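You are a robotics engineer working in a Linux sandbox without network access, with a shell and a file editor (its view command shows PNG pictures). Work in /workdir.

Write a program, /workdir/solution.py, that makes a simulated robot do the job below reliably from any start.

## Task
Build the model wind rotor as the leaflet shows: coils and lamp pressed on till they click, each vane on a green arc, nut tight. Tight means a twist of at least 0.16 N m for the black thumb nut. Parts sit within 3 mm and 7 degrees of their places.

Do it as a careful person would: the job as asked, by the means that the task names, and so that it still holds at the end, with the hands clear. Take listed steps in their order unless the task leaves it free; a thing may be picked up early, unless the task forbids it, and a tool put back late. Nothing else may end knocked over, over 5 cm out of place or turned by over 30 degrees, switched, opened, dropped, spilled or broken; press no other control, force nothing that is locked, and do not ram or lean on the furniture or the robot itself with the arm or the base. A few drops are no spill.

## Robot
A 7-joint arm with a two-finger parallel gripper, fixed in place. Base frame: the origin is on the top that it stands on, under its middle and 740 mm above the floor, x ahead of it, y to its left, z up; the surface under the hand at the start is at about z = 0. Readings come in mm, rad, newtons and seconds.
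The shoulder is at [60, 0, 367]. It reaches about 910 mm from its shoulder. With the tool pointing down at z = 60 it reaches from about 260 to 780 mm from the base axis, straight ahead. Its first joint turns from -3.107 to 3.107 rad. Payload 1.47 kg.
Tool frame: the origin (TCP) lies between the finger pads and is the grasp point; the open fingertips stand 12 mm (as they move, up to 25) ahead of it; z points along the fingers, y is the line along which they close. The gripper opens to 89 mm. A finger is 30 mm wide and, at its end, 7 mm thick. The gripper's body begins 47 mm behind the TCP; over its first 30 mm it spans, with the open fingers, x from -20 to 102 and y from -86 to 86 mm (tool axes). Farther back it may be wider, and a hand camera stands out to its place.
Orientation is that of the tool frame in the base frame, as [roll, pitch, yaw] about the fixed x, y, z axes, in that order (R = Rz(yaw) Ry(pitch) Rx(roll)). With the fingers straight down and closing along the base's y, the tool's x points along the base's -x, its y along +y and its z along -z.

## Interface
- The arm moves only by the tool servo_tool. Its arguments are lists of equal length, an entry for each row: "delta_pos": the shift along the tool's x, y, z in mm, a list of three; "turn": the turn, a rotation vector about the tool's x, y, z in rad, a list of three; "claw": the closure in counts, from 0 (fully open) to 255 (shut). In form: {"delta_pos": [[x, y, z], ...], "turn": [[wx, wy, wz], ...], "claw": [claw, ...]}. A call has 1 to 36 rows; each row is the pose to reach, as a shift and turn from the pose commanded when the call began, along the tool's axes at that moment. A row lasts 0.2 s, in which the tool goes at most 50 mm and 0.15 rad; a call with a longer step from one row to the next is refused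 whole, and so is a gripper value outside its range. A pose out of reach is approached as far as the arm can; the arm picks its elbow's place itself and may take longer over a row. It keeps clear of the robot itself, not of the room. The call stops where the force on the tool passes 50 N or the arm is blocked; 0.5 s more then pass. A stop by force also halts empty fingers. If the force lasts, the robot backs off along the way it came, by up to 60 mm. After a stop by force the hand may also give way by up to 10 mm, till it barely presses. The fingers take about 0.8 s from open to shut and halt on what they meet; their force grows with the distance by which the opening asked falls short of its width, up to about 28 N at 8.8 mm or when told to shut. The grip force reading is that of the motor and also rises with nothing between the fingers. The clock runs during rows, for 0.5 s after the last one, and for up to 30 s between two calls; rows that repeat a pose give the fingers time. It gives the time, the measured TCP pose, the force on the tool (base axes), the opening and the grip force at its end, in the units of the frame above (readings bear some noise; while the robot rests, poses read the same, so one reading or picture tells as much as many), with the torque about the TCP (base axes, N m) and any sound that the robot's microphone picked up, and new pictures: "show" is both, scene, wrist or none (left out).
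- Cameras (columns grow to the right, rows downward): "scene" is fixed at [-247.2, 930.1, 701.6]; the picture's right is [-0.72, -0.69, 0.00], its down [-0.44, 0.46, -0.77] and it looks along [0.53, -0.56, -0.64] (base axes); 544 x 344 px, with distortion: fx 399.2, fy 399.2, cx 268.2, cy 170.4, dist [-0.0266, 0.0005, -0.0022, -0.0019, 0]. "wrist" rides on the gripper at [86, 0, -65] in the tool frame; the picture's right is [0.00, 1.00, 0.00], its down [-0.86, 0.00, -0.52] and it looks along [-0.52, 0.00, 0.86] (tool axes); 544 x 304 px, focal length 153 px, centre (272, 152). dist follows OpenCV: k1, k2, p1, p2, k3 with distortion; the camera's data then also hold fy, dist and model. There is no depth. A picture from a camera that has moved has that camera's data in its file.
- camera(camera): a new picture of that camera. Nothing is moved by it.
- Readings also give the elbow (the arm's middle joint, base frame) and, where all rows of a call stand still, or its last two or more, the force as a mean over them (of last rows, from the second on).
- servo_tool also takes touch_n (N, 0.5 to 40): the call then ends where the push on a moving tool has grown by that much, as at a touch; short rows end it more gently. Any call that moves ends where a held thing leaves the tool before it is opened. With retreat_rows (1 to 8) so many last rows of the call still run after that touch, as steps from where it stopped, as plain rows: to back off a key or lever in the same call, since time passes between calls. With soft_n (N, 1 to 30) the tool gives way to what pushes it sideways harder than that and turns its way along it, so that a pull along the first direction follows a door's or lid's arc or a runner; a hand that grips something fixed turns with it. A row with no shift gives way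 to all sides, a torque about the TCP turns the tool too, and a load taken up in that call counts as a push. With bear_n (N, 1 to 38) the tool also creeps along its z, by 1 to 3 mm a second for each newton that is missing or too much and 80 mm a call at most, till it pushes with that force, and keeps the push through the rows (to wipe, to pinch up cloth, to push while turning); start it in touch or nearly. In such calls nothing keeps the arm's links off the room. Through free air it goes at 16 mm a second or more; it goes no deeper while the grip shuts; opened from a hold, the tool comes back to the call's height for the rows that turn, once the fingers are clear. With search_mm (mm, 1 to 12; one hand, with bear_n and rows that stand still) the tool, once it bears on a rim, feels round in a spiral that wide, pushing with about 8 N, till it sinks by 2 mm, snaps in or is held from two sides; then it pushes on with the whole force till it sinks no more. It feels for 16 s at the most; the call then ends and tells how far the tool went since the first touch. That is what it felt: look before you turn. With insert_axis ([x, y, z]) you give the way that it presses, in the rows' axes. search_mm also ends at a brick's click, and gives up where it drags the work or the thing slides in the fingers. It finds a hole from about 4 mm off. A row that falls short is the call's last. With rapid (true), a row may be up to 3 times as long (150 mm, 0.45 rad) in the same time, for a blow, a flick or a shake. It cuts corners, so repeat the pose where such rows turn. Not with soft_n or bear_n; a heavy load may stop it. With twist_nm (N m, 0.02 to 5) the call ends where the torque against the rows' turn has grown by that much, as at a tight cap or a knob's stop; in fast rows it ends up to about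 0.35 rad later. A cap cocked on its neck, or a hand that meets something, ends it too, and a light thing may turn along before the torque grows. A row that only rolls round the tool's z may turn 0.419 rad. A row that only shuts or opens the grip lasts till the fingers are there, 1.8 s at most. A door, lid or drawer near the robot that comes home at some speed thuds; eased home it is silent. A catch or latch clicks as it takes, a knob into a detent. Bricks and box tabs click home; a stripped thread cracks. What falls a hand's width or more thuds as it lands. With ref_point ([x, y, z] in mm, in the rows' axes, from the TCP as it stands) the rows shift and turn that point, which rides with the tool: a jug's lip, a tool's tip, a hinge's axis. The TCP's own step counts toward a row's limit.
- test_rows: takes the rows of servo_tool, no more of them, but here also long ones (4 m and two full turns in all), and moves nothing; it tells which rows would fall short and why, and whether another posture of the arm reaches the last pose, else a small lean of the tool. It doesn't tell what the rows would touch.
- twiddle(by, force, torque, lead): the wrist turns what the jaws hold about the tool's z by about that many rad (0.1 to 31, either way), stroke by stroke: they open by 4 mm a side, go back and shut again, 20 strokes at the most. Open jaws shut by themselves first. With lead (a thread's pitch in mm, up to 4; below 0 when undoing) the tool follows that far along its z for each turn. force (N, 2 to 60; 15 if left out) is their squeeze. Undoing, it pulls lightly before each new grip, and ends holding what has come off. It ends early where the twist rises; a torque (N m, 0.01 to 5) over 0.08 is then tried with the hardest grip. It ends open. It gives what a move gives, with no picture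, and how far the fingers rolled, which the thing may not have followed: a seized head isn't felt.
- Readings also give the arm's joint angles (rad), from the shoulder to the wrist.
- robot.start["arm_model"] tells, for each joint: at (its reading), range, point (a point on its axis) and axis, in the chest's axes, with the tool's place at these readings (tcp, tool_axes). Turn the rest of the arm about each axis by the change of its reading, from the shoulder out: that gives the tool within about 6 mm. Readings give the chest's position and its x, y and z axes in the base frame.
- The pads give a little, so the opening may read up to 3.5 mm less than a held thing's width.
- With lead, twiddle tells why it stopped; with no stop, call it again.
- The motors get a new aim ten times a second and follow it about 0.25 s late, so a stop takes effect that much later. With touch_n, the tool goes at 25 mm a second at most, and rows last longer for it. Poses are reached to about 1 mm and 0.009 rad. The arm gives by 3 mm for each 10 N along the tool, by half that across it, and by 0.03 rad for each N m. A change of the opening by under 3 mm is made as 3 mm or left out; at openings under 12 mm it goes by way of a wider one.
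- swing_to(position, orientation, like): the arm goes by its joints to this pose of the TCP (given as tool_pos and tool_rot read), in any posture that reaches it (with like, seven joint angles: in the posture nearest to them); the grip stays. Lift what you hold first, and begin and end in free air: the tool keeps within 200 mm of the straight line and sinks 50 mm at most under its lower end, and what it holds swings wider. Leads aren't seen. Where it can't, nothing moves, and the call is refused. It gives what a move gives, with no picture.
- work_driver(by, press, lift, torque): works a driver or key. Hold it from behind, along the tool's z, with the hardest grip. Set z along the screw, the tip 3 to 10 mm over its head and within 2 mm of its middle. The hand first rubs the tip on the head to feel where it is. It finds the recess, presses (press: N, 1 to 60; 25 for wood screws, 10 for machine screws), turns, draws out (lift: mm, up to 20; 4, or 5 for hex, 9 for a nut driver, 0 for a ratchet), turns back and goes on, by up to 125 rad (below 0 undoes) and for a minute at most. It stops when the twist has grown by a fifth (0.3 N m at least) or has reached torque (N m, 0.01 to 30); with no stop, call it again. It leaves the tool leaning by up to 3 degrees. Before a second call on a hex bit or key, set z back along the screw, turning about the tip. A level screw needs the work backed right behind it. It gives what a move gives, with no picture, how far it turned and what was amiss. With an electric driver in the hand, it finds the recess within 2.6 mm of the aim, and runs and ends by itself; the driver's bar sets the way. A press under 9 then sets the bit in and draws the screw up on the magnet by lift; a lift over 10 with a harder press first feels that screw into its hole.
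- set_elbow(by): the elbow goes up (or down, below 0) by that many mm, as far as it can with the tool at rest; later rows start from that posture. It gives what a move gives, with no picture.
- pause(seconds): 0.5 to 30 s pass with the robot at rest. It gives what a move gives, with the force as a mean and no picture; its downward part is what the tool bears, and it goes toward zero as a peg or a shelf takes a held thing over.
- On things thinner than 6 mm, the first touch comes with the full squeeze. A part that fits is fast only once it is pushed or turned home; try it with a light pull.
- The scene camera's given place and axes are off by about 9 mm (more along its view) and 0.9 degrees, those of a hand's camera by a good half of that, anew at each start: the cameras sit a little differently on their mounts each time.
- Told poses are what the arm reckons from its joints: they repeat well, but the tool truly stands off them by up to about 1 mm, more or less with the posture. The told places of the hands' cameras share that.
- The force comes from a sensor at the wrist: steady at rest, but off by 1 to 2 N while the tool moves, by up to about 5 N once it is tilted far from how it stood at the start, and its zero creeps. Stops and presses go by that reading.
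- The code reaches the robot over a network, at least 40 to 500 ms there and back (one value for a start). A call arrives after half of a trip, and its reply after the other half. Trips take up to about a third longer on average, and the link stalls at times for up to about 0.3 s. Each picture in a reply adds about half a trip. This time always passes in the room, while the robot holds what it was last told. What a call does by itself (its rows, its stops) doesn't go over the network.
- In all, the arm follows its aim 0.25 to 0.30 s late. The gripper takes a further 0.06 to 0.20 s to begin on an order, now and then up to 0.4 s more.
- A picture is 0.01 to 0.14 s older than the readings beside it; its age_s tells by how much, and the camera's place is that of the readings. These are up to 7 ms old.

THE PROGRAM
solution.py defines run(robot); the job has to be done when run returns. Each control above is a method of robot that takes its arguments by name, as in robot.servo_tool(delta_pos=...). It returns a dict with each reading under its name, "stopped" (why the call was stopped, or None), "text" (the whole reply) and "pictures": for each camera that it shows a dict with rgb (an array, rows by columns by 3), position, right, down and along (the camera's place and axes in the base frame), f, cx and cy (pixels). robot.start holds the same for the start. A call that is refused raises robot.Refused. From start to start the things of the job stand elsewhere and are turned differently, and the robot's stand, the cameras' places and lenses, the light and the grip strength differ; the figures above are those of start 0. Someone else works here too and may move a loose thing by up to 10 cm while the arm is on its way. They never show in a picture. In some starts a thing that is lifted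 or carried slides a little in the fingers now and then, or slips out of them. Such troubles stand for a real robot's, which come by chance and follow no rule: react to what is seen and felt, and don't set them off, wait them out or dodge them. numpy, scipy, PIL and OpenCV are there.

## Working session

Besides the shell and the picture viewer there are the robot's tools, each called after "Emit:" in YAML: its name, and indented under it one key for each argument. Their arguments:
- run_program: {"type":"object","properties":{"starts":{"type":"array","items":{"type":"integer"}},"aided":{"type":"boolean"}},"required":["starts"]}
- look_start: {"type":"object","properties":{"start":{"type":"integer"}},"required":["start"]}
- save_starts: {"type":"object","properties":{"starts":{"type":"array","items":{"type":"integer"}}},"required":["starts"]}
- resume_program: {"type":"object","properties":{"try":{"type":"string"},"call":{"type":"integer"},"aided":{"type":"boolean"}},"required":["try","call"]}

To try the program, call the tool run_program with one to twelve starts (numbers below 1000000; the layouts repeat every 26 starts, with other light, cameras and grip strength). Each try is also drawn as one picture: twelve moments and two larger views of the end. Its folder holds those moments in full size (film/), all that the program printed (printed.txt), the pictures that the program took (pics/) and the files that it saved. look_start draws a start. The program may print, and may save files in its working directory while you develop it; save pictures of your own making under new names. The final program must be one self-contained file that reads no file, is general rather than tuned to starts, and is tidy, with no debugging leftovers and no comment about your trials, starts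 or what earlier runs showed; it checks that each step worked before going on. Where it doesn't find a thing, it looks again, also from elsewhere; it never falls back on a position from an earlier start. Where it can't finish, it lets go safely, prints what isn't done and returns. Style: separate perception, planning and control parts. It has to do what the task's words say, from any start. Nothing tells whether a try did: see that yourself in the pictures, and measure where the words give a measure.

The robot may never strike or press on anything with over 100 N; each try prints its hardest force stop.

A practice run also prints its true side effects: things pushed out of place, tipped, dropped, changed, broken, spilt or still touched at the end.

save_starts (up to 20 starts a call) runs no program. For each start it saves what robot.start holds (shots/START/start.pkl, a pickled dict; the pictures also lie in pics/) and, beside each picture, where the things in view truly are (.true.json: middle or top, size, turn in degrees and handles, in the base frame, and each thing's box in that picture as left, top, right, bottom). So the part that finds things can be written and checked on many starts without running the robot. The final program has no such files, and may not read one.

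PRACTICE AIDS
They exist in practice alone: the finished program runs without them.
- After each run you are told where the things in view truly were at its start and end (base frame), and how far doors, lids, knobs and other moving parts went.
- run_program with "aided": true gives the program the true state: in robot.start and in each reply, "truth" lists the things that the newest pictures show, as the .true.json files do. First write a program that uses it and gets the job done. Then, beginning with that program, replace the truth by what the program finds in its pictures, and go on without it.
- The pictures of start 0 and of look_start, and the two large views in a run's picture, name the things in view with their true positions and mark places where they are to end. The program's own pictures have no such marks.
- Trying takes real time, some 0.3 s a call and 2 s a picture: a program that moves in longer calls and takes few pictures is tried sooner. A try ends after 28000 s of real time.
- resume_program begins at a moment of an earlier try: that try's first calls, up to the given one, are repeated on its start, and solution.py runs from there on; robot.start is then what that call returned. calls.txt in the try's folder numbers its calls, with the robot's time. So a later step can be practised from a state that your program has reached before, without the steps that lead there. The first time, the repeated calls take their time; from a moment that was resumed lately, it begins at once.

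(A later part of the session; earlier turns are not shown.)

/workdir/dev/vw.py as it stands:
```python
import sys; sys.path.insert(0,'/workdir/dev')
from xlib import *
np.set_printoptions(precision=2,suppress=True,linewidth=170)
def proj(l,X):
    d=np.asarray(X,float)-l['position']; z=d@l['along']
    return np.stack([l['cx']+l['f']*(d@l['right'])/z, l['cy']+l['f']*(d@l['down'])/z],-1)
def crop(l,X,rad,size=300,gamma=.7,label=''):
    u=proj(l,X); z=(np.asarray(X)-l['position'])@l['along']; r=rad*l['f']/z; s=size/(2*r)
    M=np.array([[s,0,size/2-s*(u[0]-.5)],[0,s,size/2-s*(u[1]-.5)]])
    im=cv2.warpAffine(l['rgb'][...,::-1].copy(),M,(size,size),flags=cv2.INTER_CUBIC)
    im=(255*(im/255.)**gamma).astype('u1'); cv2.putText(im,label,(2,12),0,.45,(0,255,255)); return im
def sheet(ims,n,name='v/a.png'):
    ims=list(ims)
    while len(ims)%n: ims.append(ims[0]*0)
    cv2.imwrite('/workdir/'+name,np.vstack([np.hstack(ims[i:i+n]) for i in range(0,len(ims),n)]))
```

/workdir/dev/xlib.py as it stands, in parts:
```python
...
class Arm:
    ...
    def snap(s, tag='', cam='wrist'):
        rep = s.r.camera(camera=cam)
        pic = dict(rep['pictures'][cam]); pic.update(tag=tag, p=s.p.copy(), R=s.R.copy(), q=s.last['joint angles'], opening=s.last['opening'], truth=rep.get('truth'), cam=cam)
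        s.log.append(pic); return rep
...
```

Emit:
run_program:
  starts: [10]
  aided: true

```text
start 10: the program crashed; ended at 144 s after 105 calls; force stops 2, the hardest at 68 N; side effects: none; picture: runs/009_start10/film.png
truly, at the start (base frame, mm): rotor base middle [273.0, 132.0, 92.0], turned -86.0 degrees; brass bearing middle [274.0, 559.0, 17.0], turned -16.0 degrees; black magnet disc middle [287.0, -227.0, 20.0], turned -89.0 degrees; white rotor plate middle [209.0, -105.0, 15.0], turned -89.0 degrees; green rotor plate middle [361.0, -103.0, 15.0], turned -89.0 degrees; spacer tube middle [427.0, -250.0, 41.0], turned 142.0 degrees; red collar middle [263.0, 496.0, 11.0], turned 166.0 degrees; rotor vane middle [393.0, 601.0, 17.0], turned 32.0 degrees; rotor vane middle [422.0, 336.0, 18.0], turned 90.0 degrees; rotor vane middle [374.0, 433.0, 20.0], turned -150.0 degrees; rotor vane middle [353.0, 299.0, 15.0], turned -108.0 degrees; copper coil middle [227.0, 559.0, 15.0], turned -2.0 degrees; copper coil middle [96.0, 476.0, 9.0], turned -55.0 degrees; copper coil middle [204.0, 405.0, 15.0], turned -91.0 degrees; copper coil middle [62.0, 343.0, 9.0], turned -55.0 degrees; yellow signal lamp middle [235.0, 266.0, 10.0], turned -118.0 degrees
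truly, at the end (base frame, mm): rotor base middle [273.0, 132.0, 92.0], turned -86.0 degrees; brass bearing middle [274.0, 556.0, 17.0], turned -15.0 degrees; black magnet disc middle [287.0, -227.0, 20.0], turned -89.0 degrees; white rotor plate middle [209.0, -105.0, 15.0], turned -89.0 degrees; green rotor plate middle [361.0, -103.0, 15.0], turned -89.0 degrees; red collar middle [263.0, 493.0, 11.0], turned 166.0 degrees; rotor vane middle [392.0, 601.0, 17.0], turned 31.0 degrees; rotor vane middle [425.0, 334.0, 17.0], turned 90.0 degrees; rotor vane middle [375.0, 432.0, 20.0], turned -150.0 degrees; rotor vane middle [353.0, 299.0, 15.0], turned -108.0 degrees; copper coil middle [248.0, 104.0, 32.0], turned 102.0 degrees; copper coil middle [297.0, 160.0, 31.0], turned -76.0 degrees; copper coil middle [301.0, 108.0, 31.0], turned 162.0 degrees; copper coil middle [245.0, 157.0, 32.0], turned 8.0 degrees; yellow signal lamp middle [235.0, 266.0, 10.0], turned -118.0 degrees; black thumb nut middle [300.0, 346.0, 14.0], turned -19.0 degrees
ow [ 0.1 -0.5  0.3] [-1.0, 0.2, 1.0] 38.0 
  grip [ 0.1 -0.5  0.3] [-1.2, 0.5, 1.2] 25.6 
  low [-0.2 -0.1 -0.2] [-0.5, 0.2, 0.7] 25.6 
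  low [0.1 0.1 3.1] [-1.0, -0.5, 3.5] 25.6 
  push [0.2 0.2 1. ] [-1.4, -1.4, 9.0] 25.6 
  push [0.4 0.3 0.7] [-2.2, -2.5, 15.5] 25.2 
  push [ 0.   0.8 -1.1] [-3.6, -1.3, 18.6] 24.1 
  push [ 0.   0.7 -1.8] [-3.5, -3.3, 24.7] 24.1 
  push [-0.2  1.  -1.8] [-2.8, -3.6, 23.6] 24.1 
  push [-0.5  0.6 -1.7] [0.0, -0.9, 1.9] 24.1 ['heard: snap', 'stopped in row 1: the force on the tool passed its limit at 50 N (the readings are from after the stop); the commanded pose is now the measured one']
  push [-0.4  0.9 -1.8] [-2.1, -1.8, 9.4] 24.1 ['heard: pop']
coil 98.2
  low [0.1 0.8 0.3] [0.0, -0.1, 0.3] 37.2 
  grip [0.2 1.9 2.3] [-0.1, -0.3, 3.2] 25.6 
  low [ 0.6 -0.  92.4] [0.9, -0.9, -2.2] 25.6 ["out of reach, approached as far as the arm can: row 1 (row 1: the arm would meet the robot's body; short by 5.0 mm and 0.0 rad)"]
  low [  0.8  -0.  111.2] [0.9, -0.7, -1.7] 25.6 ["out of reach, approached as far as the arm can: row 1 (row 1: the arm would meet the robot's body; short by 4.0 mm and 0.0 rad)"]
  search [ 0.6  0.5 29.6] [0.6, -0.7, -1.9] 25.6 
  push [ 0.5  0.4 27. ] [1.0, -1.1, -2.1] 25.6 
  push [ 0.4  0.7 24.8] [0.9, -0.9, -1.9] 25.6 
  push [ 0.5  0.6 23.7] [0.9, -0.9, -1.9] 25.6 
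  push [ 0.4  0.6 21.1] [0.6, -0.9, -1.9] 25.6 
  push [ 0.3  0.4 18.7] [0.9, -1.0, -2.1] 25.6 
  push [ 0.3  0.7 18.1] [0.7, -0.9, -2.3] 25.6 
  push [-0.7 -0.2 15.4] [0.8, -1.2, -2.0] 25.6 
bearing 142.5
no ik [np.float64(274.1), np.float64(574.6863938357831), 260]
Traceback (most recent call last):
  File "solution.py", line 157, in run
    on_shaft(a, [274.1, 559.4, 6], 90, 4, 14, 4, 22, TOP + 16, 'bearing')
    ~~~~~~~~^^^^^^^^^^^^^^^^^^^^^^^^^^^^^^^^^^^^^^^^^^^^^^^^^^^^^^^^^^^^^
  File "solution.py", line 135, in on_shaft
    pick(a, *gp(foot, az0, tilt, d, h, width), width, tag)
    ~~~~^^^^^^^^^^^^^^^^^^^^^^^^^^^^^^^^^^^^^^^^^^^^^^^^^^
  File "solution.py", line 108, in pick
    travel(a, p, R, z); a.go(p + Z * 40, R, claw=cl(width + 12)); a.snap(tag + '_pre')
    ~~~~~~^^^^^^^^^^^^
  File "solution.py", line 103, in travel
    assert swing(a, [p[0], p[1], z], R)
           ~~~~~^^^^^^^^^^^^^^^^^^^^^^^
AssertionError
```

```bash
cd /workdir; cat runs/009_start10/printed.txt
```

```text
coil 0.0
  low [-0.1 -0.1 -0.1] [-1.0, 0.5, 1.2] 37.2 
  grip [-0.1 -0.1 -0.2] [-0.9, 0.9, 1.4] 24.1 
  low [-0.4  0.6  0.3] [0.5, -0.4, -1.3] 24.1 
  low [ 0.2 -0.1  2.9] [0.1, -1.2, -0.2] 24.1 
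  push [ 0.3 -0.1  0.8] [-0.7, -1.5, 5.4] 24.1 
  push [ 0.5 -0.1  0.6] [-2.3, -1.8, 12.3] 24.1 
  push [ 0.1 -0.5 -0.5] [-3.4, -1.8, 16.2] 24.1 ['heard: snap']
  push [ 0.2 -0.5 -0.5] [-4.9, -2.2, 23.3] 24.1 
  push [ 0.3 -0.6 -1. ] [-5.8, -2.4, 28.3] 24.1 
  push [ 0.5 -0.7 -1.5] [1.8, 0.0, -5.2] 24.1 ['stopped in row 1: the force on the tool passed its limit at 68 N (the readings are from after the stop); the commanded pose is now the measured one']
  push [ 0.5 -0.7 -1.5] [-1.4, -1.1, 6.9] 24.1 
coil 31.0
  low [ 0.1  0.2 -0.3] [-0.8, 0.5, 1.3] 37.2 
  grip [ 0.1  0.1 -0.2] [-0.9, 0.3, 1.8] 25.6 
  low [-0.5  1.  -0.2] [-0.9, 0.4, 0.8] 25.6 
  low [ 0.1 -0.3  2.9] [-1.4, -0.6, 2.5] 25.6 
  low [-0.3  0.   2.2] [-1.1, 0.5, 2.0] 0.0 
  push [-0.1  0.3  1. ] [-1.9, -0.5, 7.6] 0.0 
  push [0.1 0.5 0.9] [-3.6, -1.6, 13.8] 0.0 
  push [-0.1  0.1 -0.1] [-4.9, -2.9, 17.6] 0.0 ['heard: snap']
  push [-0.1  0.1 -0.2] [-6.2, -3.8, 24.2] 0.0 
  push [-0.1  0.1 -0.3] [-7.6, -4.9, 30.8] 0.0 
  push [-0.1  0.1 -0.3] [-9.1, -6.1, 37.2] 0.0 
coil 67.8
  low [ 0.1 -0.5  0.3] [-1.0, 0.2, 1.0] 38.0 
  grip [ 0.1 -0.5  0.3] [-1.2, 0.5, 1.2] 25.6 
  low [-0.2 -0.1 -0.2] [-0.5, 0.2, 0.7] 25.6 
  low [0.1 0.1 3.1] [-1.0, -0.5, 3.5] 25.6 
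  push [0.2 0.2 1. ] [-1.4, -1.4, 9.0] 25.6 
  push [0.4 0.3 0.7] [-2.2, -2.5, 15.5] 25.2 
  push [ 0.   0.8 -1.1] [-3.6, -1.3, 18.6] 24.1 
  push [ 0.   0.7 -1.8] [-3.5, -3.3, 24.7] 24.1 
  push [-0.2  1.  -1.8] [-2.8, -3.6, 23.6] 24.1 
  push [-0.5  0.6 -1.7] [0.0, -0.9, 1.9] 24.1 ['heard: snap', 'stopped in row 1: the force on the tool passed its limit at 50 N (the readings are from after the stop); the commanded pose is now the measured one']
  push [-0.4  0.9 -1.8] [-2.1, -1.8, 9.4] 24.1 ['heard: pop']
coil 98.2
  low [0.1 0.8 0.3] [0.0, -0.1, 0.3] 37.2 
  grip [0.2 1.9 2.3] [-0.1, -0.3, 3.2] 25.6 
  low [ 0.6 -0.  92.4] [0.9, -0.9, -2.2] 25.6 ["out of reach, approached as far as the arm can: row 1 (row 1: the arm would meet the robot's body; short by 5.0 mm and 0.0 rad)"]
  low [  0.8  -0.  111.2] [0.9, -0.7, -1.7] 25.6 ["out of reach, approached as far as the arm can: row 1 (row 1: the arm would meet the robot's body; short by 4.0 mm and 0.0 rad)"]
  search [ 0.6  0.5 29.6] [0.6, -0.7, -1.9] 25.6 
  push [ 0.5  0.4 27. ] [1.0, -1.1, -2.1] 25.6 
  push [ 0.4  0.7 24.8] [0.9, -0.9, -1.9] 25.6 
  push [ 0.5  0.6 23.7] [0.9, -0.9, -1.9] 25.6 
  push [ 0.4  0.6 21.1] [0.6, -0.9, -1.9] 25.6 
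  push [ 0.3  0.4 18.7] [0.9, -1.0, -2.1] 25.6 
  push [ 0.3  0.7 18.1] [0.7, -0.9, -2.3] 25.6 
  push [-0.7 -0.2 15.4] [0.8, -1.2, -2.0] 25.6 
bearing 142.5
no ik [np.float64(274.1), np.float64(574.6863938357831), 260]
Traceback (most recent call last):
  File "solution.py", line 157, in run
    on_shaft(a, [274.1, 559.4, 6], 90, 4, 14, 4, 22, TOP + 16, 'bearing')
    ~~~~~~~~^^^^^^^^^^^^^^^^^^^^^^^^^^^^^^^^^^^^^^^^^^^^^^^^^^^^^^^^^^^^^
  File "solution.py", line 135, in on_shaft
    pick(a, *gp(foot, az0, tilt, d, h, width), width, tag)
    ~~~~^^^^^^^^^^^^^^^^^^^^^^^^^^^^^^^^^^^^^^^^^^^^^^^^^^
  File "solution.py", line 108, in pick
    travel(a, p, R, z); a.go(p + Z * 40, R, claw=cl(width + 12)); a.snap(tag + '_pre')
    ~~~~~~^^^^^^^^^^^^
  File "solution.py", line 103, in travel
    assert swing(a, [p[0], p[1], z], R)
           ~~~~~^^^^^^^^^^^^^^^^^^^^^^^
AssertionError
```

```bash
cd /workdir
cat > dev/t.py <<'EOF'
from vw import *
def pr(l,X):
    d=X-l['position']; z=d@l['along']; x=d@l['right']/z; y=d@l['down']/z
    r2=x*x+y*y; k=1+l['dist'][0]*np.minimum(r2,1.5) if 'dist' in l else 1
    return np.where(z>0,l['cx']+l['f']*x*k,-9), l['cy']+l['f']*y*k
ims=[]
for s in (0,1,3,4,5,8,9,15,16,19,22,25):
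    l=pickle.load(open(f'shots/{s}/start.pkl','rb'))['pictures']['scene']
    g=np.arange(-320,320,2.); X,Y=np.meshgrid(g,-g); a,b=pr(l,np.stack([X,Y,X*0+100],-1))
    im=cv2.remap(l['rgb'][...,::-1].copy(),a.astype('f4'),b.astype('f4'),cv2.INTER_LINEAR); im=(255*(im/255.)**.5).astype('u1')
    im[10::50,::3]=(0,255,255); im[::3,10::50]=(0,255,255); cv2.putText(im,str(s),(2,25),0,.5,(0,0,255)); ims.append(im)
sheet(ims,6)
ims=[]
for s in (1,3,13,15,16,23):
    l=pickle.load(open(f'shots/{s}/start.pkl','rb'))['pictures']['scene']
    X,Z=np.meshgrid(np.arange(300,780,1.5),np.arange(900,420,-1.5)); a,b=pr(l,np.stack([X,X*0+l['position'][1]-230,Z],-1))
    im=cv2.remap(l['rgb'][...,::-1].copy(),a.astype('f4'),b.astype('f4'),cv2.INTER_LINEAR); im=(255*(im/255.)**.5).astype('u1')
    for k in range(5): im[int(k*66.7),::3]=(0,255,255); im[::3,int(k*66.7)]=(0,255,255)
    cv2.putText(im,str(s),(2,25),0,.5,(0,0,255)); ims.append(im)
cv2.imwrite('v/a.png',np.vstack([cv2.imread('v/a.png'),np.hstack(ims)]))
EOF
python3 dev/t.py
```

```text
(no output)
```

View /workdir/v/a.png

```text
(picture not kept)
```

View /workdir/v/a.png

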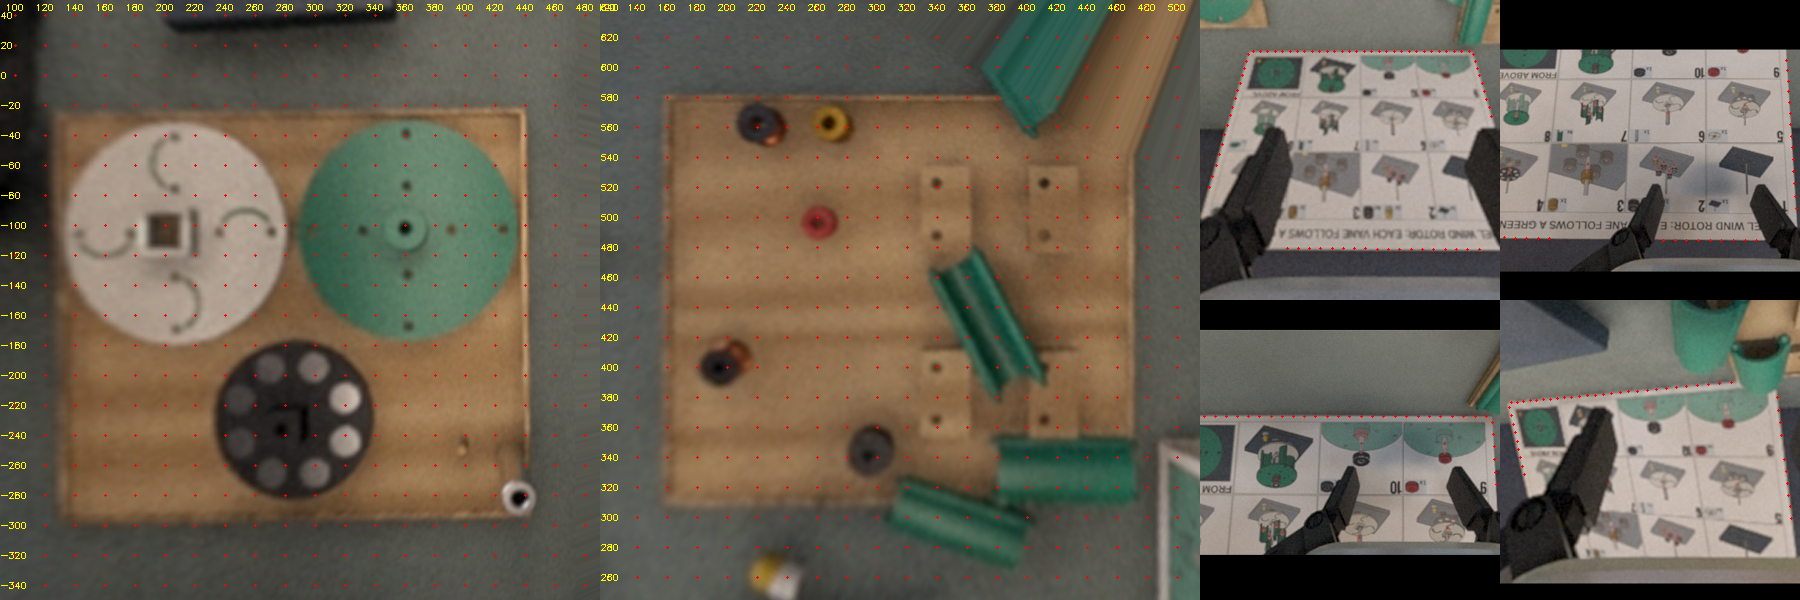

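```bash
cd /workdir && ls && cat src/a_geometry.py
```

```text
dev
pics
runs
shots
solution.py
src
start0
v
Stand (same in base frame at all starts): x -125..145, y -125..215, z 60..100; pole (-85,170) r32. Shelf: underside z~650, front edge 80 in front of leaflet foot.
## Design
a_geometry, b_parts (Shape models), c_perception (View, Chart=top-down multi-view map + template match, contour fit), d_planning (analytic IK j3=0, clearance, route), e_control (Arm), f_task. Lines with '#DBG' are stripped for the final build.
Looks with vertical tool (wide FOV), pre-grasp picture verifies, in-hand picture detects slides. Lamp: tilted grasp straight onto its pin, release, press w/ shut fingers. relocate() when no feasible grasp.
import itertools
import math

import cv2
import numpy as np
from scipy import ndimage
from scipy.spatial.transform import Rotation

# ======================================================================================
# Geometry (mm and rad; a pose is a 4 x 4 matrix)
# ======================================================================================

EX, EY, EZ = np.eye(3)
DEG = math.pi / 180


def norm(v):
    return np.linalg.norm(v, axis=-1)


def unit(v):
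    v = np.asarray(v, float)
    return v / np.maximum(norm(v), 1e-12)[..., None]


def wrap(angle, period=2 * math.pi):
    return (angle + period / 2) % period - period / 2


def heading(angle):
    return np.stack([np.cos(angle), np.sin(angle), np.zeros_like(angle)], -1)


def azimuth(v):
    return math.atan2(v[1], v[0])


def angle_between(a, b):
    return math.acos(np.clip(unit(a) @ unit(b), -1, 1))


def rotation(vector):
    return cv2.Rodrigues(np.asarray(vector, float))[0]


def rotvec(matrix):
    return Rotation.from_matrix(matrix[:3, :3]).as_rotvec()


def axes_from(z, x):
    z = unit(z)
    x = unit(x - z * (z @ x))
    return np.column_stack([x, np.cross(z, x), z])


def make_pose(position=(0, 0, 0), axes=None):
    pose = np.eye(4)
    pose[:3, 3] = position
    if axes is not None:
        pose[:3, :3] = axes[:3, :3]
    return pose


def flat_pose(position, yaw=0.0):
    return make_pose(position, rotation(EZ * yaw))


def spin(vector):
    return make_pose(axes=rotation(vector))


def inverse(pose):
    return make_pose(-pose[:3, :3].T @ pose[:3, 3], pose[:3, :3].T)


def carry(pose, points):
    return np.asarray(points, float) @ pose[:3, :3].T + pose[:3, 3]


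def place_of(pose):
    return pose[:3, 3].copy()


def yaw_of(pose):
    return azimuth(pose[:3, 0])


def shifted(pose, shift):
    return make_pose(pose[:3, 3] + shift, pose)


def turned(pose, vector, about):
    turn = rotation(vector)
    return make_pose(about + turn @ (pose[:3, 3] - about), turn @ pose[:3, :3])


def at_height(point, z):
    return np.array([point[0], point[1], z], float)


def apart(a, b):
    """Distance between points as seen from above."""
    return norm(np.asarray(a)[..., :2] - np.asarray(b)[..., :2])


class Box:
    """A solid block."""

    def __init__(self, low, high, frame=np.eye(4)):
        self.low, self.high = np.minimum(low, high) * 1.0, np.maximum(low, high) * 1.0
        self.into = inverse(frame)

    def hides(self, points, eye, skin):
        start = carry(self.into, points)
        way = carry(self.into, eye) - start + 1e-9
        a, b = (self.low + skin - start) / way, (self.high - skin - start) / way
        return np.minimum(a, b).max(1).clip(0) < np.maximum(a, b).min(1).clip(None, 1)

    def distance(self, points):
        local = carry(self.into, points)
        out = np.maximum(self.low - local, local - self.high)
        return norm(out.clip(0)) + out.max(-1).clip(None, 0)


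class Rod:
    """A solid cylinder along z."""

    def __init__(self, radius, low, high, at=(0, 0)):
        self.radius, self.low, self.high, self.at = radius, low, high, np.array(at[:2], float)

    def hides(self, points, eye, skin):
        start, way = points[:, :2] - self.at, eye - points + 1e-9
        a, b = (way[:, :2] ** 2).sum(1), (start * way[:, :2]).sum(1)
        root = np.sqrt((b * b - a * ((start ** 2).sum(1) - (self.radius - skin) ** 2)).clip(0))
        low = (self.low + skin - points[:, 2]) / way[:, 2]
        high = (self.high - skin - points[:, 2]) / way[:, 2]
        enter = np.maximum((-b - root) / a, np.minimum(low, high)).clip(0)
        return enter < np.minimum((root - b) / a, np.maximum(low, high)).clip(None, 1)

    def distance(self, points):
        z = points[..., 2]
        out = np.stack([apart(points, self.at) - self.radius, np.maximum(self.low - z, z - self.high)], -1)
        return norm(out.clip(0)) + out.max(-1).clip(None, 0)
```

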